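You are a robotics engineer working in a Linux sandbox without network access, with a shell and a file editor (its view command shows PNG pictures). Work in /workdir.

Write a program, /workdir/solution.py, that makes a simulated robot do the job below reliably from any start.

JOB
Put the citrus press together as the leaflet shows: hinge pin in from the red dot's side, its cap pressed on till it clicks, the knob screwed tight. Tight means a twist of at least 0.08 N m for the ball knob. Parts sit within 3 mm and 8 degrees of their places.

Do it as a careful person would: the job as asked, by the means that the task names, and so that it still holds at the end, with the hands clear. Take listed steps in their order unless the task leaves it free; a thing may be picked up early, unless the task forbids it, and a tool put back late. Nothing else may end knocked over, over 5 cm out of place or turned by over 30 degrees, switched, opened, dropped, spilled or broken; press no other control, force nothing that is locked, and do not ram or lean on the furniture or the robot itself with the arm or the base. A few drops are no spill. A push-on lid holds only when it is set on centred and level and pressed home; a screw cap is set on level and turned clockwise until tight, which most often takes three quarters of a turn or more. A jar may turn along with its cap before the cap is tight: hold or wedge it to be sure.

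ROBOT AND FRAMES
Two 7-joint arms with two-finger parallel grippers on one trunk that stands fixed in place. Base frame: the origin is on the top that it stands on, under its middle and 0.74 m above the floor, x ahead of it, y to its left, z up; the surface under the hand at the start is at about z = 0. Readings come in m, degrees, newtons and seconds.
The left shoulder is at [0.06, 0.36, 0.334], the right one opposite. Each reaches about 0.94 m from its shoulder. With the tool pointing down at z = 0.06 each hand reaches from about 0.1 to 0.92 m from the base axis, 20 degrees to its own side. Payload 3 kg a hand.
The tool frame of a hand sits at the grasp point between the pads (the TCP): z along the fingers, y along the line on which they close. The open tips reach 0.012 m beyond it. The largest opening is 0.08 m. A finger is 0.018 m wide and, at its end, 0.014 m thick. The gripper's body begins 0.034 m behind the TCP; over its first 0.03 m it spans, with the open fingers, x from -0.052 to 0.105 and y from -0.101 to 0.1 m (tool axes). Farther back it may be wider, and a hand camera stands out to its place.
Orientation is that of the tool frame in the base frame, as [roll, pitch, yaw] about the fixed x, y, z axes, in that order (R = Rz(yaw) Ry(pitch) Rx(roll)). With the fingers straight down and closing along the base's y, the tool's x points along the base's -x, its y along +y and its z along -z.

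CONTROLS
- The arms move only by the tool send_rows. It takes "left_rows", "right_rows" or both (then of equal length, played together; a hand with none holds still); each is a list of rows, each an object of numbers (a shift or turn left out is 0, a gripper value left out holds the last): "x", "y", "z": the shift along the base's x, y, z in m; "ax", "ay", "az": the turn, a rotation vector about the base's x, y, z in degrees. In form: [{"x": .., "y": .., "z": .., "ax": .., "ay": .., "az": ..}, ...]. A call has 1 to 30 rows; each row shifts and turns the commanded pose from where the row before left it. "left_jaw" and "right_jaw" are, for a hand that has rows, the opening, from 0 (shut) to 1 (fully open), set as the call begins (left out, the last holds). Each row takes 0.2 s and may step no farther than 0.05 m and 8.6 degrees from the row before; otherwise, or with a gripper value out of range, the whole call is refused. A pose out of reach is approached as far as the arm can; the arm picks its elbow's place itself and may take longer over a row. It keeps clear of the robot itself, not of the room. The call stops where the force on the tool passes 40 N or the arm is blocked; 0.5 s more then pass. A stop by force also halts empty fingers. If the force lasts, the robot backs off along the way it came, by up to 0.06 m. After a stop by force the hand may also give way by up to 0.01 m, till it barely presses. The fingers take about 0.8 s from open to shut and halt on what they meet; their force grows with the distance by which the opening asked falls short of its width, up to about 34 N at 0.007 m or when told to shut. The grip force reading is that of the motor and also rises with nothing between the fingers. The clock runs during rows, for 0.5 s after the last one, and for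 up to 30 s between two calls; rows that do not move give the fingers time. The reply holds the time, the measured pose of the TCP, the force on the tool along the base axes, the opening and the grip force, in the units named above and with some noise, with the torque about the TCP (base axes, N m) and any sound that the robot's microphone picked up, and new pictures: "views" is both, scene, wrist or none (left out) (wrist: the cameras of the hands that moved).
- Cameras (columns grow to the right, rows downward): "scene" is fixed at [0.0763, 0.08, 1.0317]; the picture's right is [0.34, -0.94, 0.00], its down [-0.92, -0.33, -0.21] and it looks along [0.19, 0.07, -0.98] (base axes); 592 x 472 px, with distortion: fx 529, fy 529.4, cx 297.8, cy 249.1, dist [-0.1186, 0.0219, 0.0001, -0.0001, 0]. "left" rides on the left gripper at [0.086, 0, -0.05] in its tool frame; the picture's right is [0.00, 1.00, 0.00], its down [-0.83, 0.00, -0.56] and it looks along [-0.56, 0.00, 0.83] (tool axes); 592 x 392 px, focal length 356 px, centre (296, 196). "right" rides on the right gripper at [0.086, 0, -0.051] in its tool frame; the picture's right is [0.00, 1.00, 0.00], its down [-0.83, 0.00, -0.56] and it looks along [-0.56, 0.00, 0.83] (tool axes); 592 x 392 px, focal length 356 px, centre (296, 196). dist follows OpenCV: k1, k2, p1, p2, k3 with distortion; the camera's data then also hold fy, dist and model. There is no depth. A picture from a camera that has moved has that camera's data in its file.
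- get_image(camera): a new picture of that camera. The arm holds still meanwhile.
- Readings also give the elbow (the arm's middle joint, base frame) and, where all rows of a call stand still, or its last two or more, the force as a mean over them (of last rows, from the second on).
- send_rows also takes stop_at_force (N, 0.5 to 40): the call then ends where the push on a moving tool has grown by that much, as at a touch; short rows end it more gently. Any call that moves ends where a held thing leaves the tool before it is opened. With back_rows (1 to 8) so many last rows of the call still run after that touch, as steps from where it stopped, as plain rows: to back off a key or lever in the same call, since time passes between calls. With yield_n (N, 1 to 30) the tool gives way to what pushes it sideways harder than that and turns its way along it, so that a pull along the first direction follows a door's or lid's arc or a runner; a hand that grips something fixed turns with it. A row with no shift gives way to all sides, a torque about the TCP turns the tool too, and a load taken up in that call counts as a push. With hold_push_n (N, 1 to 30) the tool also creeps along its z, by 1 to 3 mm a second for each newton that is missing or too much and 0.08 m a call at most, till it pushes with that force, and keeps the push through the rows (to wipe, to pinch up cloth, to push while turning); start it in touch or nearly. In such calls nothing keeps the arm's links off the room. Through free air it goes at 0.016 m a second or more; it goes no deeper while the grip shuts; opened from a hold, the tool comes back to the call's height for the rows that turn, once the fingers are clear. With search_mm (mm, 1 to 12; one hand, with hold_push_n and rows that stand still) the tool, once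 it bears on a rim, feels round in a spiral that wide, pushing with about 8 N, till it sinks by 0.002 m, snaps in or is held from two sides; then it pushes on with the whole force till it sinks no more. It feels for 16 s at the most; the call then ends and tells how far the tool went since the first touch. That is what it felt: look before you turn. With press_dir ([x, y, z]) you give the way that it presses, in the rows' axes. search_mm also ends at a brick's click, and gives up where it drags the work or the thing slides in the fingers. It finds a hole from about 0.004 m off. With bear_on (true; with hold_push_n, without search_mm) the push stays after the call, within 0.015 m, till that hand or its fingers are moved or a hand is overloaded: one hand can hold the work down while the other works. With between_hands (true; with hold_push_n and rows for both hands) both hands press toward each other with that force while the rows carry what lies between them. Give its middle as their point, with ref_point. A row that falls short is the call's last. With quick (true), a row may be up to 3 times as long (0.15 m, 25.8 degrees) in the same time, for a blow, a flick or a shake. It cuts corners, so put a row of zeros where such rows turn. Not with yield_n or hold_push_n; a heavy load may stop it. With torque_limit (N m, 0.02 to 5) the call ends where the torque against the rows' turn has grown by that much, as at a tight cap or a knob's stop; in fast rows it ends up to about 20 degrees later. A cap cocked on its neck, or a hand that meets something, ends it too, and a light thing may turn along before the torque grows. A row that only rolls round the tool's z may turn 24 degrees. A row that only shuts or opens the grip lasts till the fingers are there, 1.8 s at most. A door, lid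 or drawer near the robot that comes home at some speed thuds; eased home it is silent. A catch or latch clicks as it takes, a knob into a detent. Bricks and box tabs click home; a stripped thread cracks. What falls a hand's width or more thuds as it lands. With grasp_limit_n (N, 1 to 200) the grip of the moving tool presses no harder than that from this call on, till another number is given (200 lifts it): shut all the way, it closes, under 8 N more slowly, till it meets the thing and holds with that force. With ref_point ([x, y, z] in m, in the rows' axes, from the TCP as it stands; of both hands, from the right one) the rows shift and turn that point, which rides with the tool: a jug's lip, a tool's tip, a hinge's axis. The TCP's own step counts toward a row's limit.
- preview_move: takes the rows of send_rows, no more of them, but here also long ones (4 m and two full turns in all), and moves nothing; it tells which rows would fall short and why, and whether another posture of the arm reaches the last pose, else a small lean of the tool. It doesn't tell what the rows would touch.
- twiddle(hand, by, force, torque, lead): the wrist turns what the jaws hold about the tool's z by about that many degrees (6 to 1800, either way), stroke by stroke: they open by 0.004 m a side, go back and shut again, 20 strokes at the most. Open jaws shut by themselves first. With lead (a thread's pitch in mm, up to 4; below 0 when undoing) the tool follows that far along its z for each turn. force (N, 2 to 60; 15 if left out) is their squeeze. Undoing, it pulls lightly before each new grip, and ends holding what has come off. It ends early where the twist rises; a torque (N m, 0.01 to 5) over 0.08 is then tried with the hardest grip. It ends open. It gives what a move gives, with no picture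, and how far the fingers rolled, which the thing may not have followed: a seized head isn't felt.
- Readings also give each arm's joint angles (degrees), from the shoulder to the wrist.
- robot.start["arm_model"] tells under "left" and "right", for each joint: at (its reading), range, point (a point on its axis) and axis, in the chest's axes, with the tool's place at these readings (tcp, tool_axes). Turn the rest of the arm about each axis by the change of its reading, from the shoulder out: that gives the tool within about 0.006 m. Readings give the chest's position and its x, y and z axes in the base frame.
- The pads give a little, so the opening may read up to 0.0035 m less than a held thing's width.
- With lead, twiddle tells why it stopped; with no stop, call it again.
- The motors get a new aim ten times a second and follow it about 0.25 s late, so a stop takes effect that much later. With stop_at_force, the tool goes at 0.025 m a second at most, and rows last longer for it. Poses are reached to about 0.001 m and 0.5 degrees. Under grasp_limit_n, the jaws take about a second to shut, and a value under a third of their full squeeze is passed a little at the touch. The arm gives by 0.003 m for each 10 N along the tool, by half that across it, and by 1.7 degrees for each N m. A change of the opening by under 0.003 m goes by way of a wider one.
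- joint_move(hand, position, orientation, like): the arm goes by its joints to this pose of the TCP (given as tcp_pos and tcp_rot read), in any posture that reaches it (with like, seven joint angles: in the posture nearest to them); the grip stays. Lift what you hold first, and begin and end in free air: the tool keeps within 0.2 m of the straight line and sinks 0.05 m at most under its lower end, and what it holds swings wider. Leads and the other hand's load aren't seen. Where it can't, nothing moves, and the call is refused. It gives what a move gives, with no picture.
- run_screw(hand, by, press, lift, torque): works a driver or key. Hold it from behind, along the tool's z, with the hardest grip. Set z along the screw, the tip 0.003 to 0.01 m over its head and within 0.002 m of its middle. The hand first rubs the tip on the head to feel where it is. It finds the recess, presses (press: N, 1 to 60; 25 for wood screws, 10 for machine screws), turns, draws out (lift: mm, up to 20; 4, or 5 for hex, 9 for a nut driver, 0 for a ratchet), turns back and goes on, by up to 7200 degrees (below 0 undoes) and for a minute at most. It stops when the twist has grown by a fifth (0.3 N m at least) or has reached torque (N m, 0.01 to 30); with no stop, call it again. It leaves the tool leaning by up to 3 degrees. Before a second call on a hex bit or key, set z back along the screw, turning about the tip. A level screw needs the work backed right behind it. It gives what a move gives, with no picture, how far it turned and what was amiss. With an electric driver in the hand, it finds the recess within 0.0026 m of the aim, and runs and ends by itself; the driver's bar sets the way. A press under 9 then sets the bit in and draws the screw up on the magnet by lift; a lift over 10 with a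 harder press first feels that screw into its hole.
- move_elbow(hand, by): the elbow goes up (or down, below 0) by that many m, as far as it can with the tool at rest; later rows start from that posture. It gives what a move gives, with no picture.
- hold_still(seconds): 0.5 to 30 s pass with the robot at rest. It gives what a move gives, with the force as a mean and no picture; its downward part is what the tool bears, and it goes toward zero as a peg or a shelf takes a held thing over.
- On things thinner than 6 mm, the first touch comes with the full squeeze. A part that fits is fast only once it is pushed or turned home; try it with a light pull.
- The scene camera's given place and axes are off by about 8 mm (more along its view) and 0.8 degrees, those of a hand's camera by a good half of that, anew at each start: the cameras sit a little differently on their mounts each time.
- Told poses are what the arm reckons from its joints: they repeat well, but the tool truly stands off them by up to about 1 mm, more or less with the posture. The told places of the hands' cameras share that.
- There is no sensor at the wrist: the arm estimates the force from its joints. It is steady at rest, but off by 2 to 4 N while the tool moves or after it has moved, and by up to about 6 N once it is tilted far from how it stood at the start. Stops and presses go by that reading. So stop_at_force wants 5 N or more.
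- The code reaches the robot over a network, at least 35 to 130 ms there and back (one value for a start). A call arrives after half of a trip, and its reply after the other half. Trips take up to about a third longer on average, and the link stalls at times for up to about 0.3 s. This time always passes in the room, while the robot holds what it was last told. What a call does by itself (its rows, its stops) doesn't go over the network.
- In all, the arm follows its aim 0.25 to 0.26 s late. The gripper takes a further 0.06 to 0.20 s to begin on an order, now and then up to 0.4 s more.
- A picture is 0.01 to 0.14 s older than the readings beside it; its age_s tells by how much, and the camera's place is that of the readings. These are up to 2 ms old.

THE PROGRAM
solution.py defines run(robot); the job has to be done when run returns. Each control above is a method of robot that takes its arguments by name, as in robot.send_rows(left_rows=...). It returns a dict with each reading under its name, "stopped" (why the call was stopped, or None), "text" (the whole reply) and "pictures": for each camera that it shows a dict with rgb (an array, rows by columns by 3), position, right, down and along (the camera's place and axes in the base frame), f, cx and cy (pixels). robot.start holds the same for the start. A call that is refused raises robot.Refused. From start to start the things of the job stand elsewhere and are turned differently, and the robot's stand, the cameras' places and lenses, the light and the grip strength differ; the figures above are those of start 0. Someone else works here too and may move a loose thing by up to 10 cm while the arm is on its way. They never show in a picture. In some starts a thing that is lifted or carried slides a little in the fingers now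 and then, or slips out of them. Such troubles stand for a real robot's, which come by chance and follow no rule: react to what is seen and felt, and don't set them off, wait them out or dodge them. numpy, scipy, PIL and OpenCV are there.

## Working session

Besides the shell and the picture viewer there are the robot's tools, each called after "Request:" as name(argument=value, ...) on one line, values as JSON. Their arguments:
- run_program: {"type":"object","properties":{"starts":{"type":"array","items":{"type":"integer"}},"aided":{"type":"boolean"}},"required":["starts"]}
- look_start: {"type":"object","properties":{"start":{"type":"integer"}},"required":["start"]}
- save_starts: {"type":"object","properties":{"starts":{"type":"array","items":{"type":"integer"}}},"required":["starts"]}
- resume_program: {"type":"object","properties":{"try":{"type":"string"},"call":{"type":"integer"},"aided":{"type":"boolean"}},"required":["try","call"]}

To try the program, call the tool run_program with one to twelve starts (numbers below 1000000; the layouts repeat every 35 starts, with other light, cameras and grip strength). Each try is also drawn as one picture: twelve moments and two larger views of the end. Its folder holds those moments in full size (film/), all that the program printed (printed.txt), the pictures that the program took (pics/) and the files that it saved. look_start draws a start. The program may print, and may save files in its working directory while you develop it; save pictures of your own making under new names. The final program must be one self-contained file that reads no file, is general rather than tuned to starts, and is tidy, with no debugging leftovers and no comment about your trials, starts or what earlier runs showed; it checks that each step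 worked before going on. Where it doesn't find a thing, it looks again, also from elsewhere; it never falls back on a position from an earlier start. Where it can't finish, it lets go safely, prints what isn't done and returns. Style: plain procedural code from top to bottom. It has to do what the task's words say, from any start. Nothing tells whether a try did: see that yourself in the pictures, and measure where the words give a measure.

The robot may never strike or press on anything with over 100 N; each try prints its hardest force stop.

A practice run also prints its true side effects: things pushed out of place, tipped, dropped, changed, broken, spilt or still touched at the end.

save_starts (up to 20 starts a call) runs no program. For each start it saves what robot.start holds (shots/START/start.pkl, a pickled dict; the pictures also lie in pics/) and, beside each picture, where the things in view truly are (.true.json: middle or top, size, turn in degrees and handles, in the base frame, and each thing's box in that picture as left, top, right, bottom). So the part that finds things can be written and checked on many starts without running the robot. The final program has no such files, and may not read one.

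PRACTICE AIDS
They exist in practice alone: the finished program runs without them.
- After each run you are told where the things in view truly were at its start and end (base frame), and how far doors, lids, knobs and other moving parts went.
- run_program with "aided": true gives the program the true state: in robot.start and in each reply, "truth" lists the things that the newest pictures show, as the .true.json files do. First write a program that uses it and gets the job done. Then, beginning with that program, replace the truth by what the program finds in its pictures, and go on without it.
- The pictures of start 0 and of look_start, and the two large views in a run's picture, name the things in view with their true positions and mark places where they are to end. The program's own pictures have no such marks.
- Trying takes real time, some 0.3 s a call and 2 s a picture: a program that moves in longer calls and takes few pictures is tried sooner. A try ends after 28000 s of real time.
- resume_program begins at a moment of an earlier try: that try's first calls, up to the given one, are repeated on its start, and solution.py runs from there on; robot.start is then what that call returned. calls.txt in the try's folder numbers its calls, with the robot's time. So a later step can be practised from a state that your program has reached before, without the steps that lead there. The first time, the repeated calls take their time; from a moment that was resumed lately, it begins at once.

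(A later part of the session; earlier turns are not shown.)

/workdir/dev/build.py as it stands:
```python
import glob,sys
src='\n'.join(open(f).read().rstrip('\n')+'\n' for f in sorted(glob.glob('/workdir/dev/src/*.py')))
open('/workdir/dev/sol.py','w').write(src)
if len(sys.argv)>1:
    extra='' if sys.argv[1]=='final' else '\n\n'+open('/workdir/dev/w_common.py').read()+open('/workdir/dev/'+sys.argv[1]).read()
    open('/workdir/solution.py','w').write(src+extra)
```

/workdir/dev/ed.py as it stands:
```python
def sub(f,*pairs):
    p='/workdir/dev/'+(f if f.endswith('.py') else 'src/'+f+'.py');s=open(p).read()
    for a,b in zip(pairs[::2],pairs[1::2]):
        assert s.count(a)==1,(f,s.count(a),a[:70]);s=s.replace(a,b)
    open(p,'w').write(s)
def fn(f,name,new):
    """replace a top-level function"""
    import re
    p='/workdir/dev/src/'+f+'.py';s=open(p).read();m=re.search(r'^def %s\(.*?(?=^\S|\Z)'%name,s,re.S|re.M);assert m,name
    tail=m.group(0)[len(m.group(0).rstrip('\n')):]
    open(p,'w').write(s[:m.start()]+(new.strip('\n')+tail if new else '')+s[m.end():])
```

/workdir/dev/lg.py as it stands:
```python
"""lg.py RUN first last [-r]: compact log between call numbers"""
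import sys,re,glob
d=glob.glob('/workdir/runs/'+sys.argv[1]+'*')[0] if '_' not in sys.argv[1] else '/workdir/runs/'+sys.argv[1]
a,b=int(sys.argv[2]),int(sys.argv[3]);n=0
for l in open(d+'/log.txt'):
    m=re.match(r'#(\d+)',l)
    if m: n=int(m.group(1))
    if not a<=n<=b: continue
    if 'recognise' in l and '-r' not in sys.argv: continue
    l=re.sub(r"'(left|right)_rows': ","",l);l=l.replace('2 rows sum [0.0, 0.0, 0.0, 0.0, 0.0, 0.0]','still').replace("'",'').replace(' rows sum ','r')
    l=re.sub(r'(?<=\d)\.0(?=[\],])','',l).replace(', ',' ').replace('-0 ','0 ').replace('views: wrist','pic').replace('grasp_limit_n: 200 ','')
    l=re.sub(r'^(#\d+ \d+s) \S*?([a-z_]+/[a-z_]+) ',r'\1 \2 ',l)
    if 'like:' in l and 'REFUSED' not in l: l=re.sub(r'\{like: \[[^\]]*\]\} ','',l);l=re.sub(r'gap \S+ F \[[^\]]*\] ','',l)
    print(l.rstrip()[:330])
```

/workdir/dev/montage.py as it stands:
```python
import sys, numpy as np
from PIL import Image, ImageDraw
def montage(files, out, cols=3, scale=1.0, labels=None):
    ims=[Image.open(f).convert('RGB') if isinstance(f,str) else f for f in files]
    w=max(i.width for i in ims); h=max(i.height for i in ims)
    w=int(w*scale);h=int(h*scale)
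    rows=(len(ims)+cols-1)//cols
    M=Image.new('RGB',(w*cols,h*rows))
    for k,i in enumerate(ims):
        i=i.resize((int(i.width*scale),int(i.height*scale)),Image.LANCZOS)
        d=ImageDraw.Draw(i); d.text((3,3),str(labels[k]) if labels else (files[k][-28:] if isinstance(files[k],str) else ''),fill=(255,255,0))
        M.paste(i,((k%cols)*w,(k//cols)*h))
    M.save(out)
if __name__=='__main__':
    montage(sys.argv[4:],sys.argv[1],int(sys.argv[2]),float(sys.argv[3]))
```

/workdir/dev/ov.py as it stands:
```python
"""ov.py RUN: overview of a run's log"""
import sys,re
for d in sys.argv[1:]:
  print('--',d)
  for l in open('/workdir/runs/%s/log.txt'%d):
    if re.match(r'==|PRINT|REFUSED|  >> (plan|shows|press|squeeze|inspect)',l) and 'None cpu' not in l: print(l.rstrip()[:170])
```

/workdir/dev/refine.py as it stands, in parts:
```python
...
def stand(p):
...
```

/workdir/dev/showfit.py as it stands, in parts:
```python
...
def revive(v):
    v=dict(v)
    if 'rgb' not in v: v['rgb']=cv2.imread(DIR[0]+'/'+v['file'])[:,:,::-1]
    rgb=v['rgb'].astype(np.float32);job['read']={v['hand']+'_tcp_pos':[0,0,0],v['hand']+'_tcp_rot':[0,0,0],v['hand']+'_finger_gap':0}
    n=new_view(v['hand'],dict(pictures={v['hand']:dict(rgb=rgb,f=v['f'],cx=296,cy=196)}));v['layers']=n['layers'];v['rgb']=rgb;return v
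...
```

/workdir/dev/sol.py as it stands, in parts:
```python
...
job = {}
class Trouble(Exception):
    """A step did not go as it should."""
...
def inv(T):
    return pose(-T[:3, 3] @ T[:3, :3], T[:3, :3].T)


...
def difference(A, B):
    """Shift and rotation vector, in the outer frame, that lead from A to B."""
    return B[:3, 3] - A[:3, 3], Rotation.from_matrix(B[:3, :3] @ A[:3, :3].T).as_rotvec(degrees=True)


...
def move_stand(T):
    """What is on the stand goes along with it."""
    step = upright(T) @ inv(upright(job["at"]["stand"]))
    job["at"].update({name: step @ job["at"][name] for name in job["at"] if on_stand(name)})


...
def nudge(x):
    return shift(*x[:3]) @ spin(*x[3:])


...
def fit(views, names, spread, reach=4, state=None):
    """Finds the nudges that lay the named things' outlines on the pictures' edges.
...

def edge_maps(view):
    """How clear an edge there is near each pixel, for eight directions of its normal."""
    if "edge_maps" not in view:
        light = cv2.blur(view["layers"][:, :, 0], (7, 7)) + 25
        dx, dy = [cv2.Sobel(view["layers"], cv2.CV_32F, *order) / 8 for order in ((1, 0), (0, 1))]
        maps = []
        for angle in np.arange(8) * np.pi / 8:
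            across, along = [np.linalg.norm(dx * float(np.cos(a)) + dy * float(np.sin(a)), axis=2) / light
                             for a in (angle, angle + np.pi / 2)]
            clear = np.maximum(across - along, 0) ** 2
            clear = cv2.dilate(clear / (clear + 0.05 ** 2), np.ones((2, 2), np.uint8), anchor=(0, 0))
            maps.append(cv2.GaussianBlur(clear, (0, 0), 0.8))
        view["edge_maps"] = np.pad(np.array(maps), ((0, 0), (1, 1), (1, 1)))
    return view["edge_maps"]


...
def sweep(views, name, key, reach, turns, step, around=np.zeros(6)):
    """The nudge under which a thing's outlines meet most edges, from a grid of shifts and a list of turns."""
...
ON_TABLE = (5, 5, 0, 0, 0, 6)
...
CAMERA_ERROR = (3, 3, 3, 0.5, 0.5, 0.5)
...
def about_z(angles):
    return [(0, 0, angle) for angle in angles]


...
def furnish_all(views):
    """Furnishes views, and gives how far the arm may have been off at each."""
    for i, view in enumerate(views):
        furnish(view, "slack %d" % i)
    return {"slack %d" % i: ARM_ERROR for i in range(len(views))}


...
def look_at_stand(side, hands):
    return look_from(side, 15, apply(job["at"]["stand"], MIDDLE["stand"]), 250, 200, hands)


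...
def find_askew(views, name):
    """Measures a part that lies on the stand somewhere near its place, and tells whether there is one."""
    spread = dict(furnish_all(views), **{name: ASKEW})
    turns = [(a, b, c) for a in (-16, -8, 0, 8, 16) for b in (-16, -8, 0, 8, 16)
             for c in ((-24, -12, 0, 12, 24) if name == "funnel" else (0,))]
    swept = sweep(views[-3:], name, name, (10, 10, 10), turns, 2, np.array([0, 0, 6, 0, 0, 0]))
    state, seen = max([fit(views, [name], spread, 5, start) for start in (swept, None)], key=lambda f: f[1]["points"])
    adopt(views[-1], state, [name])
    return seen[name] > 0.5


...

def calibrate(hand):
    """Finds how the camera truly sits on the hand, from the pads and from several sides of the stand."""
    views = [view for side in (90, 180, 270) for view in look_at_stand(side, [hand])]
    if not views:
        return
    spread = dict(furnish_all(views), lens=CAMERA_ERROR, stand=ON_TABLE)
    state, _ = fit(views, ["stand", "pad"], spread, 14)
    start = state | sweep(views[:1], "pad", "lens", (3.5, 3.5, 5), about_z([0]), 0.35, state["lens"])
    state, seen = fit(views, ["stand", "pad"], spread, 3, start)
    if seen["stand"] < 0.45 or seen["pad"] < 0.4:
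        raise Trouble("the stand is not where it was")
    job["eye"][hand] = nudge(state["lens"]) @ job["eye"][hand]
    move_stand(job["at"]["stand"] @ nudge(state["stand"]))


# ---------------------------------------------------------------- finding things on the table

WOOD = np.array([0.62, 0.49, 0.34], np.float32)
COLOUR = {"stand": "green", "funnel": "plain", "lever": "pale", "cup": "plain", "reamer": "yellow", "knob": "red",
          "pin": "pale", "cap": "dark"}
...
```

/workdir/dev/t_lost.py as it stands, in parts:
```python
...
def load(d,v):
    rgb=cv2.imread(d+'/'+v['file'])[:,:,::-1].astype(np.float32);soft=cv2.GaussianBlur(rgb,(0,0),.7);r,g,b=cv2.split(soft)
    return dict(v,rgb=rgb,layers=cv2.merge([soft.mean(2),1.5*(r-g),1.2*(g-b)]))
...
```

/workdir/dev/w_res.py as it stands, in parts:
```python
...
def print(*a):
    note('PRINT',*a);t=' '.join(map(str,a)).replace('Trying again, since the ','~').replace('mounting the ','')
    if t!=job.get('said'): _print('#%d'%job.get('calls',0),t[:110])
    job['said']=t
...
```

```bash
cd /workdir/dev; python3 - <<'E'
from ed import *
fn('h_see','calibrate','''
def calibrate(hand):
    """Finds how the camera truly sits on the hand: roughly from the pads, then from several sides of the stand."""
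    views = [view for side in (90, 180, 270) for view in look_at_stand(side, [hand])]
    if not views:
        return
    furnish_all(views)
    starts = [sweep(views, "pad", "lens", (13, 13, 0), about_z([0]), 0.4, np.array([0, 0, z, 0, 0, 0]))
              for z in range(-18, 19, 4)]
    state, _ = max([fit(views, ["pad"], {"lens": CAMERA_ERROR}, 5, start) for start in starts], key=edges_seen)
    job["eye"][hand] = nudge(state["lens"]) @ job["eye"][hand]
    spread = dict(furnish_all(views), lens=CAMERA_ERROR, stand=np.array(ON_TABLE) * 3)
    start = sweep(views, "stand", "stand", (24, 24, 0), about_z(range(-10, 11, 2)), 1.2)
    state, seen = max([fit(views, ["stand", "pad"], spread, reach, start) for reach in (4, 8)], key=edges_seen)
    if seen["stand"] < 0.45:
        raise Trouble("the stand is not where it was")
    job["eye"][hand] = nudge(state["lens"]) @ job["eye"][hand]
    move_stand(job["at"]["stand"] @ nudge(state["stand"]))
''')
sub('h_see','key=lambda f: f[1]["points"])','key=edges_seen)')
sub('g_fit','def edge_maps(view):','def edges_seen(fitted):\n    return fitted[1]["points"]\n\n\ndef edge_maps(view):')
E
python3 build.py
cat > t_cal2.py <<'E'
import sys,pickle,time,glob
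import sol,showfit
from sol import *
for run in sys.argv[1:]:
    d='/workdir/runs/'+run;showfit.DIR[0]=d;F=pickle.load(open(d+'/fits.pkl','rb'))
    for i,(views,names,spread,w,s0,(st,seen)) in enumerate(F[:6]):
        if 'lens' not in spread or i%2==0: continue
        job.clear();job.update(mounted=['stand'],held=None,holder=None)
        V=[showfit.revive(v) for v in views];hand=V[0]['hand']
        ch=[c for n,c in V[0]['things'] if n=='stand'][0]
        job['at']={'stand':ch[4]};job['eye']={hand:ch[1]};it=iter(V);sol.look_at_stand=lambda *a:[v for v in [next(it,None)] if v]
        last={};f0=fit
        def f(*a,**k):
            r=f0(*a,**k);last[len(a[1])]=max([r,last.get(len(a[1]),r)],key=edges_seen);return r
        sol.fit=f;t=time.process_time()
        try: calibrate(hand);r='ok'
        except Trouble as e: r='FAIL'
        sol.fit=f0
        new=np.concatenate(difference(np.eye(4),job['eye'][hand]@inv(ch[1])))
        print(run,i,hand,r,'old',np.round(st['lens'],2),'%.2f %.2f'%(seen['stand'],seen['pad']),'new-old',np.round(new-st['lens'],2),'%.2f %.2f'%(last[2][1]['stand'],last[2][1]['pad']),np.round(last[2][0]['stand'][[0,1,5]],1),'cpu %.0f'%(time.process_time()-t),flush=True)
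E
(python3 t_cal2.py 047_start{37,40,41,42,32,35} > o1.txt 2>&1 &  python3 t_cal2.py 047_start{36,38,39,43,44,45} > o2.txt 2>&1; wait); cat o1.txt o2.txt
```

```text
047_start37 1 left ok old [3.12 0.39 6.74 0.04 0.15 0.01] 0.26 0.26 new-old [ 2.4  -2.07 -5.67 -0.1   0.08 -0.18] 0.59 0.60 [5.7 4.2 0.2] cpu 8
047_start37 3 left ok old [ 3.58  0.48  6.73  0.09 -0.09  0.05] 0.27 0.25 new-old [ 2.01 -2.11 -5.68 -0.12  0.29 -0.21] 0.60 0.60 [5.7 4.1 0.3] cpu 7
047_start37 5 left ok old [3.38 0.42 6.66 0.07 0.03 0.03] 0.27 0.26 new-old [ 2.07 -2.05 -5.61 -0.11  0.23 -0.21] 0.60 0.61 [5.3 4.4 0.1] cpu 8
047_start40 1 left ok old [ 0.35  1.66 -6.86 -0.15  0.48  0.3 ] 0.41 0.78 new-old [-0.29 -0.   -0.02 -0.    0.12 -0.07] 0.66 0.78 [ 7.7  1.2 -1.3] cpu 9
047_start40 3 left ok old [ 0.2   1.73 -6.91 -0.1   0.53  0.24] 0.66 0.79 new-old [-0.02 -0.   -0.   -0.    0.02  0.01] 0.66 0.79 [-9.3  1.7 -0. ] cpu 9
047_start40 5 right ok old [-3.96  0.26  7.19  0.06 -0.12  0.04] 0.67 0.63 new-old [-0.   -0.    0.01 -0.    0.   -0.  ] 0.67 0.63 [0.4 0.7 0.2] cpu 8
047_start41 1 left ok old [-0.4   0.36  0.36  0.27 -0.08 -0.26] 0.65 0.61 new-old [-0.01 -0.01  0.01 -0.   -0.   -0.01] 0.65 0.62 [-1.3  4.7 -1.1] cpu 8
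047_start41 3 right FAIL old [ 1.17 -5.43 -3.99 -0.03  0.04  0.14] 0.06 0.46 new-old [ 0.11  0.31 -0.54 -0.04 -0.41 -0.59] 0.10 0.60 [-23.3  15.5   0.3] cpu 9
047_start41 5 left ok old [ 0.03  0.03  0.05  0.03 -0.04 -0.04] 0.62 0.63 new-old [ 0.   -0.01  0.   -0.01 -0.   -0.  ] 0.62 0.63 [-1.1  4.9 -0.9] cpu 9
047_start42 1 left ok old [ 0.4   1.89 -1.38 -0.05 -0.03  0.07] 0.37 0.71 new-old [ 0.12  0.07 -0.02  0.05 -0.05  0.03] 0.67 0.70 [11.9  0.7  0.3] cpu 8
047_start42 3 left ok old [ 0.62  1.97 -1.4   0.   -0.12  0.11] 0.69 0.71 new-old [ 0.02 -0.   -0.   -0.   -0.01  0.01] 0.69 0.71 [-0.7 -1.9  0.2] cpu 9
047_start42 5 right ok old [ 6.92 -1.7  -3.33 -0.09  0.25  0.21] 0.61 0.64 new-old [ 0.05 -0.02 -0.   -0.01 -0.01  0.02] 0.61 0.64 [-0.2  0.  -0.1] cpu 8
047_start32 1 left ok old [ 5.07  3.72 -4.88  0.38 -0.05 -0.12] 0.65 0.74 new-old [-0.02  0.   -0.01  0.    0.01 -0.01] 0.65 0.74 [-4.6  1.4 -0.5] cpu 7
047_start32 3 right ok old [-2.63  2.55  7.15  0.34  0.35  0.33] 0.72 0.59 new-old [0.   0.01 0.01 0.   0.   0.01] 0.72 0.59 [-1.   1.   0.2] cpu 7
047_start35 1 left ok old [-0.51 -0.17  8.79  0.02  0.01  0.29] 0.68 0.63 new-old [ 0.02 -0.01  0.02 -0.01 -0.01  0.01] 0.68 0.63 [-0.6 -0.7  1.1] cpu 7
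047_start35 3 right ok old [-0.55 -2.75 -4.52 -0.73 -0.18 -0.1 ] 0.58 0.61 new-old [-0.   -0.02 -0.   -0.01 -0.   -0.01] 0.58 0.61 [ 0.1  0.2 -0.1] cpu 8
047_start36 1 left ok old [ 0.86  1.6  -1.62 -0.69  0.04 -0.14] 0.67 0.66 new-old [-0.01 -0.01  0.01 -0.01  0.   -0.  ] 0.67 0.66 [-0.9 -6.3 -0.4] cpu 8
047_start36 3 right ok old [-1.27 -1.62  4.   -0.29  0.3  -0.08] 0.61 0.56 new-old [-0.02 -0.01  0.01 -0.01  0.01 -0.  ] 0.61 0.56 [ 0.1 -0.   0. ] cpu 7
047_start38 1 left ok old [-2.15  0.31 -5.12 -0.24 -0.33 -0.06] 0.65 0.71 new-old [ 0.01 -0.01  0.   -0.01 -0.01  0.  ] 0.65 0.71 [4.5 2.1 0.1] cpu 7
047_start38 3 right ok old [-1.65 -1.1   1.14 -0.32 -0.12 -0.02] 0.62 0.64 new-old [ 0.   -0.02  0.01 -0.01 -0.   -0.  ] 0.62 0.64 [0.3 0.  0. ] cpu 8
047_start39 1 left ok old [-2.72 -2.44  6.39  0.01  0.19  0.17] 0.66 0.64 new-old [-0.   -0.01  0.01 -0.    0.    0.  ] 0.66 0.64 [-4.5  2.5  1.3] cpu 9
047_start39 3 right ok old [-3.74  0.15  3.27  0.19  0.07  0.14] 0.73 0.68 new-old [-0.02  0.    0.    0.    0.01 -0.  ] 0.73 0.68 [ 0.   1.1 -0.2] cpu 5
047_start43 1 left ok old [ 0.43 -4.02  9.87  0.36 -0.18  0.11] 0.69 0.62 new-old [ 0.02 -0.01  0.02 -0.01 -0.01  0.  ] 0.69 0.62 [-1.3  3.4  1.7] cpu 8
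047_start43 3 right ok old [ 3.89 -5.27  4.9   0.18 -0.17  0.37] 0.67 0.62 new-old [ 0.05 -0.01  0.01 -0.01 -0.02  0.02] 0.67 0.62 [-0.1  0.2  0. ] cpu 8
047_start44 1 left ok old [ 1.38  2.82 -1.71  0.31 -0.65  0.2 ] 0.61 0.69 new-old [ 0.07  0.01 -0.    0.   -0.03  0.02] 0.61 0.69 [-3.7 -0.4 -0.4] cpu 9
047_start44 3 right ok old [-3.39  2.27  6.9  -0.46 -0.35 -0.11] 0.62 0.60 new-old [-0.02 -0.02  0.02 -0.01  0.   -0.01] 0.62 0.60 [ 0.1 -0.1 -0.1] cpu 8
047_start45 1 left ok old [ 2.13 -0.63  4.66  0.05  0.04  0.43] 0.69 0.68 new-old [ 0.04 -0.01  0.01 -0.   -0.01  0.02] 0.69 0.68 [ 3.1 -1.9  0.6] cpu 8
047_start45 3 right ok old [ 2.25 -4.66 -4.71  0.17  0.05 -0.05] 0.63 0.63 new-old [ 0.   -0.01 -0.   -0.01 -0.    0.  ] 0.63 0.63 [-0.1  0.2  0. ] cpu 9
```

```bash
cd /workdir/dev; python3 ov.py 047_start41 | head -60
```

```text
-- 047_start41
PRINT Trying again, since the stand is not where it was.
== advance cup checkpoint 80
  >> plan_next cup right mounts=False cost=7.6 tilt=45 cpu 3
== advance cup checkpoint 117
  >> plan_next cup left mounts=True cost=7.6 tilt=60 cpu 1
  >> inspect cup True [[-0.2, -0.4, 0.0], [0.0, -0.0, -0.0]] cpu 0
== advance funnel checkpoint 148
  >> plan_slide ['funnel'] left from [180.0, 179.0, -0.0, -78.0] to [240.0, 119.0, -0.0, -18.0] grasp tilt [-0.5, 0.0, -0.9, 0.0, 1.0, 0.0, 0.9, 0.0, -0.5] cpu 5
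== advance funnel checkpoint 164
  >> plan_next funnel left mounts=False cost=7.5 tilt=15 cpu 1
== advance funnel checkpoint 193
  >> plan_next funnel right mounts=True cost=7.5 tilt=0 cpu 0
  >> inspect funnel True [[0.3, 0.0, -0.0], [-0.0, -0.0, 0.3]] cpu 0
== advance reamer checkpoint 233
  >> plan_next reamer left mounts=True cost=1.8 tilt=30 cpu 1
  >> inspect reamer True [[0.0, -0.2, 0.0], [0.0, 0.0, 0.0]] cpu 0
== advance lever checkpoint 265
  >> plan_next lever right mounts=True cost=3.7 tilt=0 cpu 0
  >> inspect lever True [[0.6, -0.3, -0.0], [0.2, 0.1, 0.6]] cpu 0
== advance pin checkpoint 299
  >> plan_next pin left mounts=True cost=4.8 tilt=15 cpu 1
PRINT Trying again, since the pin is blocked.
== advance pin checkpoint 339
  >> plan_put pin left mounts=False cost=0.0 tilt=lean 7 cost 3.1 cpu 1
== advance pin checkpoint 349
  >> inspect lever True [[2.7, 1.2, -0.0], [-0.1, 0.4, 1.8]] cpu 1
== advance pin checkpoint 356
== advance pin checkpoint 368
  >> plan_next pin left mounts=True cost=3.6 tilt=30 cpu 1
PRINT Trying again, since the pin is blocked.
== advance pin checkpoint 406
  >> plan_put pin left mounts=False cost=0.0 tilt=lean 2 cost 1.3 cpu 1
== advance pin checkpoint 412
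  >> inspect lever True [[-0.7, -0.7, -0.0], [0.1, -0.1, -0.4]] cpu 1
== advance pin checkpoint 418
== advance pin checkpoint 430
  >> plan_next pin left mounts=True cost=3.5 tilt=30 cpu 1
PRINT Trying again, since the pin is blocked.
== advance pin checkpoint 463
  >> plan_put pin left mounts=False cost=0.0 tilt=lean 2 cost 1.1 cpu 1
== advance pin checkpoint 472
  >> inspect lever True [[0.5, 0.4, -0.1], [0.1, -0.2, 0.5]] cpu 1
== advance pin checkpoint 476
== advance pin checkpoint 488
  >> plan_next pin left mounts=True cost=3.2 tilt=30 cpu 1
PRINT Trying again, since the pin is blocked.
== advance pin checkpoint 523
  >> plan_put pin left mounts=False cost=0.0 tilt=lean 2 cost 1.3 cpu 0
== advance pin checkpoint 536
  >> inspect lever True [[-0.7, -0.7, -0.0], [0.1, -0.2, -0.3]] cpu 1
== advance pin checkpoint 543
== advance pin checkpoint 555
  >> plan_next pin left mounts=True cost=3.3 tilt=30 cpu 1
PRINT Trying again, since the pin is blocked.
== advance pin checkpoint 589
  >> plan_put pin left mounts=False cost=0.0 tilt=lean 1 cost 1.3 cpu 0
== advance pin checkpoint 600
  >> inspect lever True [[-0.5, -0.5, -0.0], [0.1, -0.2, -0.3]] cpu 1
== advance pin checkpoint 607
```

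```bash
cd /workdir/dev; python3 lg.py 047_start41 306 339
```

```text
#306 631s swing/hop l -> [457.8 469.6 341.9] J [-20 -14 -4 131 18 81 -4]
#307 633s swing/hop l -> [530.8 205.7 281.7] J [11 4 4 119 9 74 -3]
#308 635s swing/hop l -> [400.7 -97.2 199.4] J [55 22 -1 106 0 69 -2]
#309 637s swing/hop l -> [336.2 -113.4 100.2] J [62 26 0 117 -10 50 -24]
#310 638s fetch/jaws l {still left_jaw: 0.375} -> [336.3 -113.6 100.1] gap 29.6 F [-3.5 3.5 2.7]
#311 639s fetch/look l {still pic} -> [336.3 -113.6 100.1] gap 29.6 F [-3.5 2.9 3.3]
   FIT101 locate {pin: [0.45 0.38 0 0 0 0.22] slack: [-0.01 0 0.02 0 0 -0]} {pin: 0.52 points: 53.13}
#312 640s fetch/move l {1r[-0.1 -9.9 -19 0 -0.1 0.3]} -> [335.8 -122.9 80.6] gap 29.6 F [-4.4 3 -1]
#313 642s fetch/look l {still pic} -> [335.4 -124.2 80.6] gap 29.6 F [-3.1 1 0.2]
   FIT102 locate {pin: [0.09 -0.1 0 0 0 1.42] slack: [-0.01 0 0.04 0 0 -0]} {pin: 0.6 points: 71.9}
#314 643s fetch/move l {2r[0.5 -0.4 -29.9 -0.1 0 1.4]} -> [336.1 -124.5 50.9] gap 29.6 F [-2.2 0.9 -0.1]
#315 645s fetch/feel l {7r[0.1 0.2 -24.9 0.1 0 0] stop_at_force: 10} -> [335.9 -124.4 26.6] gap 29.6 F [-3.2 2.1 -0.8]
#316 646s fetch/jaws l {still left_jaw: 0.0} -> [335.9 -124.5 26.5] gap 14.7 F [-2.3 1.8 -0.8]
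#317 647s fetch/move l {2r[0.1 0.1 9.8 0.1 0.1 0]} -> [336.2 -124.4 36.7] gap 14.7 F [-2.6 0.7 -1.5]
#318 648s fetch/move l {2r[0 0.2 44.8 -0.1 0 0]} -> [336.2 -123.1 80.4] gap 14.7 F [-3.1 0.8 -0.2]
#319 649s look_at_load/look l {still pic} -> [336.2 -123.5 80.3] gap 14.7 F [-3.2 -1.2 0.2]
   FIT103 check_grip {pin: [0.02 0.02 -0.07 -0.03 -0.09 0.08]} {pin: 0.43 points: 72.59}
   FIT104 check_grip {pin: [-0.93 0.05 0.52 -0.12 -0.47 0.55]} {pin: 0.59 points: 91.84}
   FIT105 check_grip {pin: [-0.94 0.06 0.53 -0.12 -0.5 0.55]} {pin: 0.59 points: 91.99}
#320 651s swing/glide l {6r[-0.2 86.4 85.9 3.1 -7.3 24.3]} -> [335.8 -37.6 166.6] gap 14.7 F [-2.8 1.7 -1.5] J [62 11 -4 128 -10 56 0]
#321 653s swing/glide l {6r[-27.1 93.8 54.7 1.8 -4.6 24.4]} -> [308.3 56.1 221.7] gap 14.7 F [-2.8 0.2 -2.8] J [60 -7 -6 142 -10 63 20]
#322 655s swing/glide l {6r[-51.3 86.2 18.2 1.9 -1.7 22.7]} -> [257.6 142.6 240.1] gap 14.7 F [-3.6 0.3 -1.3] J [58 -25 -8 156 -8 70 39]
#323 656s look_at_load/look l {still pic} -> [257.8 142.4 240] gap 14.7 F [-4 0.4 -2.1]
   FIT106 check_grip {pin: [0.01 0.01 -0.02 -0.01 0.09 0.05]} {pin: 0.65 points: 101.85}
   FIT107 check_grip {pin: [1.08 0 -0.7 -0.02 0.38 0.07]} {pin: 0.66 points: 110.49}
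   FIT108 check_grip {pin: [1.06 0 -0.7 -0.01 0.35 0.07]} {pin: 0.66 points: 111.06}
   FIT109 check_stand {stand: [-0.69 0.78 0 0 0 -0.03] funnel: [-0.52 -0.11 0.02 0.02 -0.01 0.06] reamer: [0.07 -0.16 0.01 -0.01 0 0] lever: [0.18 -0.23 -0.1 -0.04 0.3 0.16]} {stand: 0.67 cup: 0 funnel: 0.84 reamer: 0.74 lever: 0.58 points: 683.88}
#324 658s mount/move l {4r[71 -14.9 -30.4 0.1 -0.1 0.6]} -> [328.6 127.6 209.3] gap 14.7 F [-4 1.9 -1]
#325 659s look_at_load/look l {still pic} -> [328.9 127.7 209.2] gap 14.7 F [-4.1 1.3 -0.5]
   FIT110 check_grip {pin: [0.03 0 0.01 -0.01 0.06 0.04]} {pin: 0.62 points: 96.83}
   FIT111 check_grip {pin: [0.09 0 -0.03 -0.01 0.2 0.06]} {pin: 0.64 points: 101.95}
   FIT112 check_grip {pin: [0.12 -0.01 -0.04 -0.01 0.17 0.07]} {pin: 0.64 points: 101.96}
   FIT113 check_stand {stand: [0.15 -0.01 0 0 0 0.01] funnel: [-0.08 0 0 -0.01 -0.03 0.12] reamer: [0.22 0.38 0.01 -0.01 0 0] lever: [-0.07 -0.16 0.06 0.09 0.53 0.11]} {stand: 0.6 cup: 0 funnel: 0.9 reamer: 0.8 lever: 0.6 points: 571.68}
#326 662s push_pin_in/move l {3r[1.1 14.6 -52.8 0 -0.1 0.1]} -> [329.6 142.2 156.6] gap 14.7 F [-3.7 2.2 -0.7]
#327 663s look_at_load/look l {still pic} -> [329.3 142.1 156.5] gap 14.7 F [-2.2 3 -1.3]
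   FIT114 check_grip {pin: [0.09 -0.01 -0.05 0.01 0.02 -0.02]} {pin: 0.65 points: 103.52}
   FIT115 check_grip {pin: [0.49 -0.02 -0.34 0.02 0.01 -0]} {pin: 0.66 points: 107.83}
   FIT116 check_grip {pin: [0.53 -0.02 -0.37 0.02 -0.02 -0.01]} {pin: 0.67 points: 108.67}
   FIT117 check_stand {stand: [-0.13 -0.31 0 0 0 -0.06] funnel: [-0.19 -0.76 0 0.05 -0.06 -0.05] reamer: [-0.08 0.02 0 0 0 -0] lever: [0.55 0 0.01 0.01 0.07 0.17]} {stand: 0.62 cup: 0 funnel: 0.86 reamer: 0.86 lever: 0.65 points: 570.08}
#328 665s push_pin_in/move l {3r[-5.2 1 0.1 -0.1 0 -0.1]} -> [325.1 142.8 156.2] gap 14.7 F [-4 0.6 -1.1]
#329 666s look_at_load/look l {still pic} -> [325.2 142.9 156.1] gap 14.7 F [-4.3 0.7 -0.7]
   FIT118 check_grip {pin: [0.06 -0.01 -0.05 0.01 0.02 -0.03]} {pin: 0.63 points: 99.65}
   FIT119 check_grip {pin: [0.67 -0.01 -0.51 0.01 -0.3 -0.07]} {pin: 0.66 points: 107.71}
   FIT120 check_grip {pin: [0.67 -0.01 -0.51 0.01 -0.3 -0.06]} {pin: 0.67 points: 108.8}
   FIT121 check_stand {stand: [0.01 0.07 0 0 0 -0.01] funnel: [-0.23 -0.67 0 0.05 -0.04 -0.17] reamer: [0.08 -0.15 0 0 0 -0] lever: [0.51 0.04 0.03 0.04 0.08 0.26]} {stand: 0.69 cup: 0 funnel: 0.87 reamer: 0.71 lever: 0.55 points: 508.4}
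#330 668s push_pin_in/move l {2r[-1.9 0.9 0 -0.1 0 0]} -> [323 143.5 157.2] gap 14.7 F [-2.4 -0.2 -1.5]
#331 669s push_pin_in/look l {still pic} -> [323.1 143.6 157.2] gap 14.7 F [-2.5 0.1 -2]
   FIT122 check_stand {stand: [0.08 -0.02 0 0 0 -0.02] funnel: [-0.31 -0.37 0 0.05 -0.05 0.18] reamer: [-0.08 -0.15 0.01 0 -0.01 -0] lever: [0.56 -0.28 0.26 0.61 0.03 0.41]} {stand: 0.68 cup: 0 funnel: 0.82 reamer: 0.78 lever: 0.61 points: 670.93}
#332 671s push_pin_in/move l {3r[-5.6 1.9 -0.2 -0.1 0 0]} -> [316.8 146.3 156.3] gap 14.7 F [-3.6 3.8 0.3]
#333 672s push_pin_in/look l {still pic} -> [317 146.3 156.4] gap 14.7 F [-3.1 3.3 -0.2]
   FIT123 check_stand {stand: [-0.13 0.04 0 0 0 -0.02] funnel: [-0.13 -0.46 0.01 0.05 0 0.32] reamer: [-0.26 -0.22 0 -0.01 -0.01 -0] lever: [0.18 0.21 0.33 0.56 -0.04 0.29]} {stand: 0.68 cup: 0 funnel: 0.81 reamer: 0.74 lever: 0.58 points: 702.5}
#334 674s push_pin_in/move l {4r[-5.8 2 0.1 0 -0.1 0]} -> [312.8 148 157.4] gap 14.7 F [1.2 1.5 -1.1]
#335 675s push_pin_in/look l {still pic} -> [312.8 148 157.4] gap 14.7 F [1.2 1.7 -0.9]
   FIT124 check_stand {stand: [-0.38 0.16 0 0 0 0.29] funnel: [-0.24 -0.26 0 0.01 -0.02 0.09] reamer: [-0.24 -0.28 0 0 0 0] lever: [1.88 -0.03 -0.01 -0.02 -1.43 -0.16]} {stand: 0.51 cup: 0 funnel: 0.79 reamer: 0.82 lever: 0.39 points: 623.56}
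#336 677s push_pin_in/move l {5r[-8.1 2.8 -0.6 0.2 0.1 0.2]} -> [306.3 149.9 158.9] gap 14.7 F [6.4 3.6 3.6]
#337 678s push_pin_in/look l {still pic} -> [306.3 149.9 158.7] gap 14.7 F [5.7 3.3 3]
   FIT125 check_stand {stand: [-0.25 -0.14 0 0 0 0.04] funnel: [-0.04 -0.18 0.01 0.02 0 0.15] reamer: [-0.09 -0.07 0 0 0 0] lever: [0.48 -0.01 0.03 0.05 0.14 -0.41]} {stand: 0.16 cup: 0 funnel: 0.22 reamer: 0.18 lever: 0.13 points: 189.7}
PRINT Trying again since the pin is blocked.
#338 680s regain_free_air/jaws l {still left_jaw: 0.0} -> [306.3 150 158.6] gap 14.7 F [5.8 3.3 2.6]
#339 683s back_out/move l {15r[-48.9 -7.4 80.8 0.2 0.3 -0.5]} -> [253.7 143.6 237] gap 14.7 F [-3 1.3 -0.1]
== advance pin checkpoint 339
  >> plan_put pin left mounts=False cost=0.0 tilt=lean 7 cost 3.1 cpu 1
```

```bash
cd /workdir/dev; python3 lg.py 047_start41 445 463 | cut -c1-260
```

```text
#445 868s swing/glide l {3r[6.1 54.7 49.2 4.2 10 6.7]} -> [377.3 353.9 121.1] gap 14.7 F [-4.2 1.6 -1.5] J [1 4 0 148 0 61 9]
#446 871s swing/glide l {12r[-97.5 -213.5 113.4 9.8 -3.9 -22.7]} -> [279.8 140.1 233.9] gap 14.7 F [-2.8 3 0.1] J [22 -13 21 145 6 80 27]
#447 872s look_at_load/look l {still pic} -> [280.2 140.2 233.8] gap 14.7 F [-2.8 2.2 0]
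   FIT174 check_grip {pin: [0 0.02 0.03 -0.05 -0.04 0.1]} {pin: 0.56 points: 81.14}
   FIT175 check_grip {pin: [-0.03 0.02 0.06 -0.14 -0.02 0.41]} {pin: 0.62 points: 89.08}
   FIT176 check_grip {pin: [-0.01 0.02 0.05 -0.14 -0.03 0.41]} {pin: 0.62 points: 89.08}
   FIT177 check_stand {stand: [-0.04 -0.04 0 0 0 0.04] funnel: [-0.3 -0.15 -0.02 0 -0.05 -0.01] reamer: [-0.03 0.1 0.02 -0.01 -0.01 0] lever: [-0.62 1.85 -0.01 0.03 -0.34 0.17]} {stand: 0.68 cup: 0 funnel: 0.83 reamer: 0.79 lever: 0.58 points: 689.85}
#448 874s mount/move l {3r[47 -6.4 -25.3 0 0.2 0.1]} -> [327.6 133.5 209] gap 14.7 F [-5.7 2 -1]
#449 875s look_at_load/look l {still pic} -> [327.2 133.9 208.7] gap 14.7 F [-5.7 3.1 0.1]
   FIT178 check_grip {pin: [0.01 0.01 0.02 -0.03 0.09 0.09]} {pin: 0.57 points: 82.69}
   FIT179 check_grip {pin: [-0.13 -0.03 0.12 -0.06 0.48 0.29]} {pin: 0.57 points: 82.02}
   FIT180 check_grip {pin: [-0.13 -0.03 0.12 -0.06 0.48 0.29]} {pin: 0.57 points: 82.03}
   FIT181 check_stand {stand: [-0.01 -0.01 0 0 0 0.02] funnel: [-0.22 -0.11 -0.01 0 0 0.03] reamer: [0.27 -0.01 0.01 -0.01 0 -0] lever: [-1.08 -0.9 -0.01 -0.01 0.2 -0.41]} {stand: 0.65 cup: 0 funnel: 0.86 reamer: 0.77 lever: 0.55 points: 825.65}
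#450 878s push_pin_in/move l {3r[-0.1 14.9 -53.2 0 -0.1 0.1]} -> [327.1 148.8 155.5] gap 14.7 F [-2.7 2.9 -0.3]
#451 878s look_at_load/look l {still pic} -> [326.9 149.1 155.1] gap 14.7 F [-3.2 2.7 -0.3]
   FIT182 check_grip {pin: [-0.02 0.01 0 -0.03 -0.05 0.07]} {pin: 0.56 points: 80.44}
   FIT183 check_grip {pin: [-0.02 -0.02 0 -0.04 -0.33 0.2]} {pin: 0.57 points: 80.83}
   FIT184 check_grip {pin: [-0.03 -0.02 0 -0.04 -0.29 0.2]} {pin: 0.57 points: 80.82}
   FIT185 check_stand {stand: [-0.09 0.04 0 0 0 -0.01] funnel: [-0.34 -0.38 0 0.03 -0.05 0.08] reamer: [-0.06 -0.31 0.01 0 -0.01 -0] lever: [-1.37 1.06 -0.05 -0.23 0.54 -0.38]} {stand: 0.59 cup: 0 funnel: 0.85 reamer: 0.85 lever: 0.47 points: 694.42}
#452 881s push_pin_in/move l {3r[-5.1 1.5 0 0.1 0 0.1]} -> [322.3 150.5 155.3] gap 14.7 F [-3.4 2.2 -2.1]
#453 882s look_at_load/look l {still pic} -> [322.3 150.5 155.2] gap 14.7 F [-3.7 1.7 -1.9]
   FIT186 check_grip {pin: [-0.07 0 0.02 -0.02 -0.09 0.04]} {pin: 0.62 points: 89.36}
   FIT187 check_grip {pin: [-0.24 -0.04 0.17 -0.01 -0.02 0.15]} {pin: 0.63 points: 90.11}
   FIT188 check_grip {pin: [-0.24 -0.04 0.17 -0.01 -0.03 0.15]} {pin: 0.63 points: 90.13}
   FIT189 check_stand {stand: [0.04 -0.03 0 0 0 0] funnel: [-0.33 -0.33 0 0.03 -0.06 0.21] reamer: [-0.06 -0.32 0.01 -0.01 0 -0] lever: [-1.25 0.79 0.12 0.16 0.38 -0.55]} {stand: 0.62 cup: 0 funnel: 0.8 reamer: 0.87 lever: 0.48 points: 758.19}
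#454 884s push_pin_in/move l {1r[-1.9 0.3 0.2 0.1 0 0.1]} -> [320.1 150.4 155.4] gap 14.7 F [-3.1 1.9 -2]
#455 885s push_pin_in/look l {still pic} -> [320.1 150.5 155.3] gap 14.7 F [-2.8 1.9 -2.3]
   FIT190 check_stand {stand: [0 -0.07 0 0 0 -0.05] funnel: [-0.38 -0.31 0 0.04 -0.06 0.24] reamer: [-0.02 -0.32 0.01 -0.01 0 -0] lever: [-1.18 0.84 0.18 0.27 0.39 -0.51]} {stand: 0.63 cup: 0 funnel: 0.71 reamer: 0.82 lever: 0.46 points: 763.12}
#456 887s push_pin_in/move l {4r[-5.8 1.5 0.3 0 0 -0.1]} -> [314.1 152.6 155.8] gap 14.7 F [-2.9 4 -1.9]
#457 888s push_pin_in/look l {still pic} -> [314.2 152.5 155.8] gap 14.7 F [-3.2 3.8 -1.9]
   FIT191 check_stand {stand: [0 -0.07 0 0 0 -0.08] funnel: [-0.44 -0.57 -0.01 0.04 -0.07 0.4] reamer: [0.06 0.05 0.01 -0.01 0 0] lever: [-0.86 0.84 0.15 0.3 0.11 -0.4]} {stand: 0.65 cup: 0 funnel: 0.8 reamer: 0.69 lever: 0.47 points: 816.03}
#458 890s push_pin_in/move l {3r[-5.7 1.2 -0.1 0.1 0 -0.2]} -> [310.1 152.7 155.8] gap 14.7 F [-1.3 1.6 -0.8]
#459 891s push_pin_in/look l {still pic} -> [310 152.6 155.9] gap 14.7 F [0.1 0.7 -0.8]
   FIT192 check_stand {stand: [-0.15 0 0 0 0 -0.01] funnel: [-0.53 -0.37 -0.04 0 -0.04 0.15] reamer: [0.1 -0.13 0 0 -0.01 -0] lever: [-0.75 1.02 0.18 0.36 -0.08 -0.32]} {stand: 0.71 cup: 0 funnel: 0.8 reamer: 0.67 lever: 0.46 points: 850.41}
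#460 894s push_pin_in/move l {5r[-7.6 2.5 -0.1 0.3 0.3 0.2]} -> [304.2 154.9 157.8] gap 14.7 F [4.6 0.1 2.9]
#461 894s push_pin_in/look l {still pic} -> [304.2 155 157.7] gap 14.7 F [4.6 0.4 2.6]
   FIT193 check_stand {stand: [0.2 0.05 0 0 0 -0.07] funnel: [0.66 0.19 -0.01 0 0.06 -0.22] reamer: [-0.06 0.01 0 0 0 -0] lever: [-0.66 0.27 -0.05 -0.03 0.11 0.2]} {stand: 0.29 cup: 0 funnel: 0.26 reamer: 0.11 lever: 0.15 points: 274.34}
PRINT Trying again since the pin is blocked.
#462 896s regain_free_air/jaws l {still left_jaw: 0.0} -> [304.1 155 157.6] gap 14.7 F [4.4 0.4 2.3]
#463 899s back_out/move l {13r[-24.2 -14.6 76.3 -0.3 -0.4 -0.3]} -> [276.7 141.2 232.1] gap 14.7 F [-2.5 2.2 -0.9]
== advance pin checkpoint 463
  >> plan_put pin left mounts=False cost=0.0 tilt=lean 2 cost 1.1 cpu 1
```

```bash
cd /workdir/dev; python3 montage.py m1.png 3 1 ../runs/047_start41/v_{323,329,333,335,337,447,453,459,461}.png; cat ../runs/047_start41/printed.txt | tail -5; ls ../runs/047_start41/film
```

```text
#38 ~stand is not where it was.
#337 ~pin is blocked.
#874 Giving up, since a step failed too often.
#876 Not done: pin, cap, knob.
#876 real 2278 s, cpu 278 s
00_0s.png
01_56s.png
02_106s.png
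03_173s.png
04_263s.png
05_370s.png
06_565s.png
07_775s.png
08_957s.png
09_1117s.png
10_1375s.png
11_1583s.png
```

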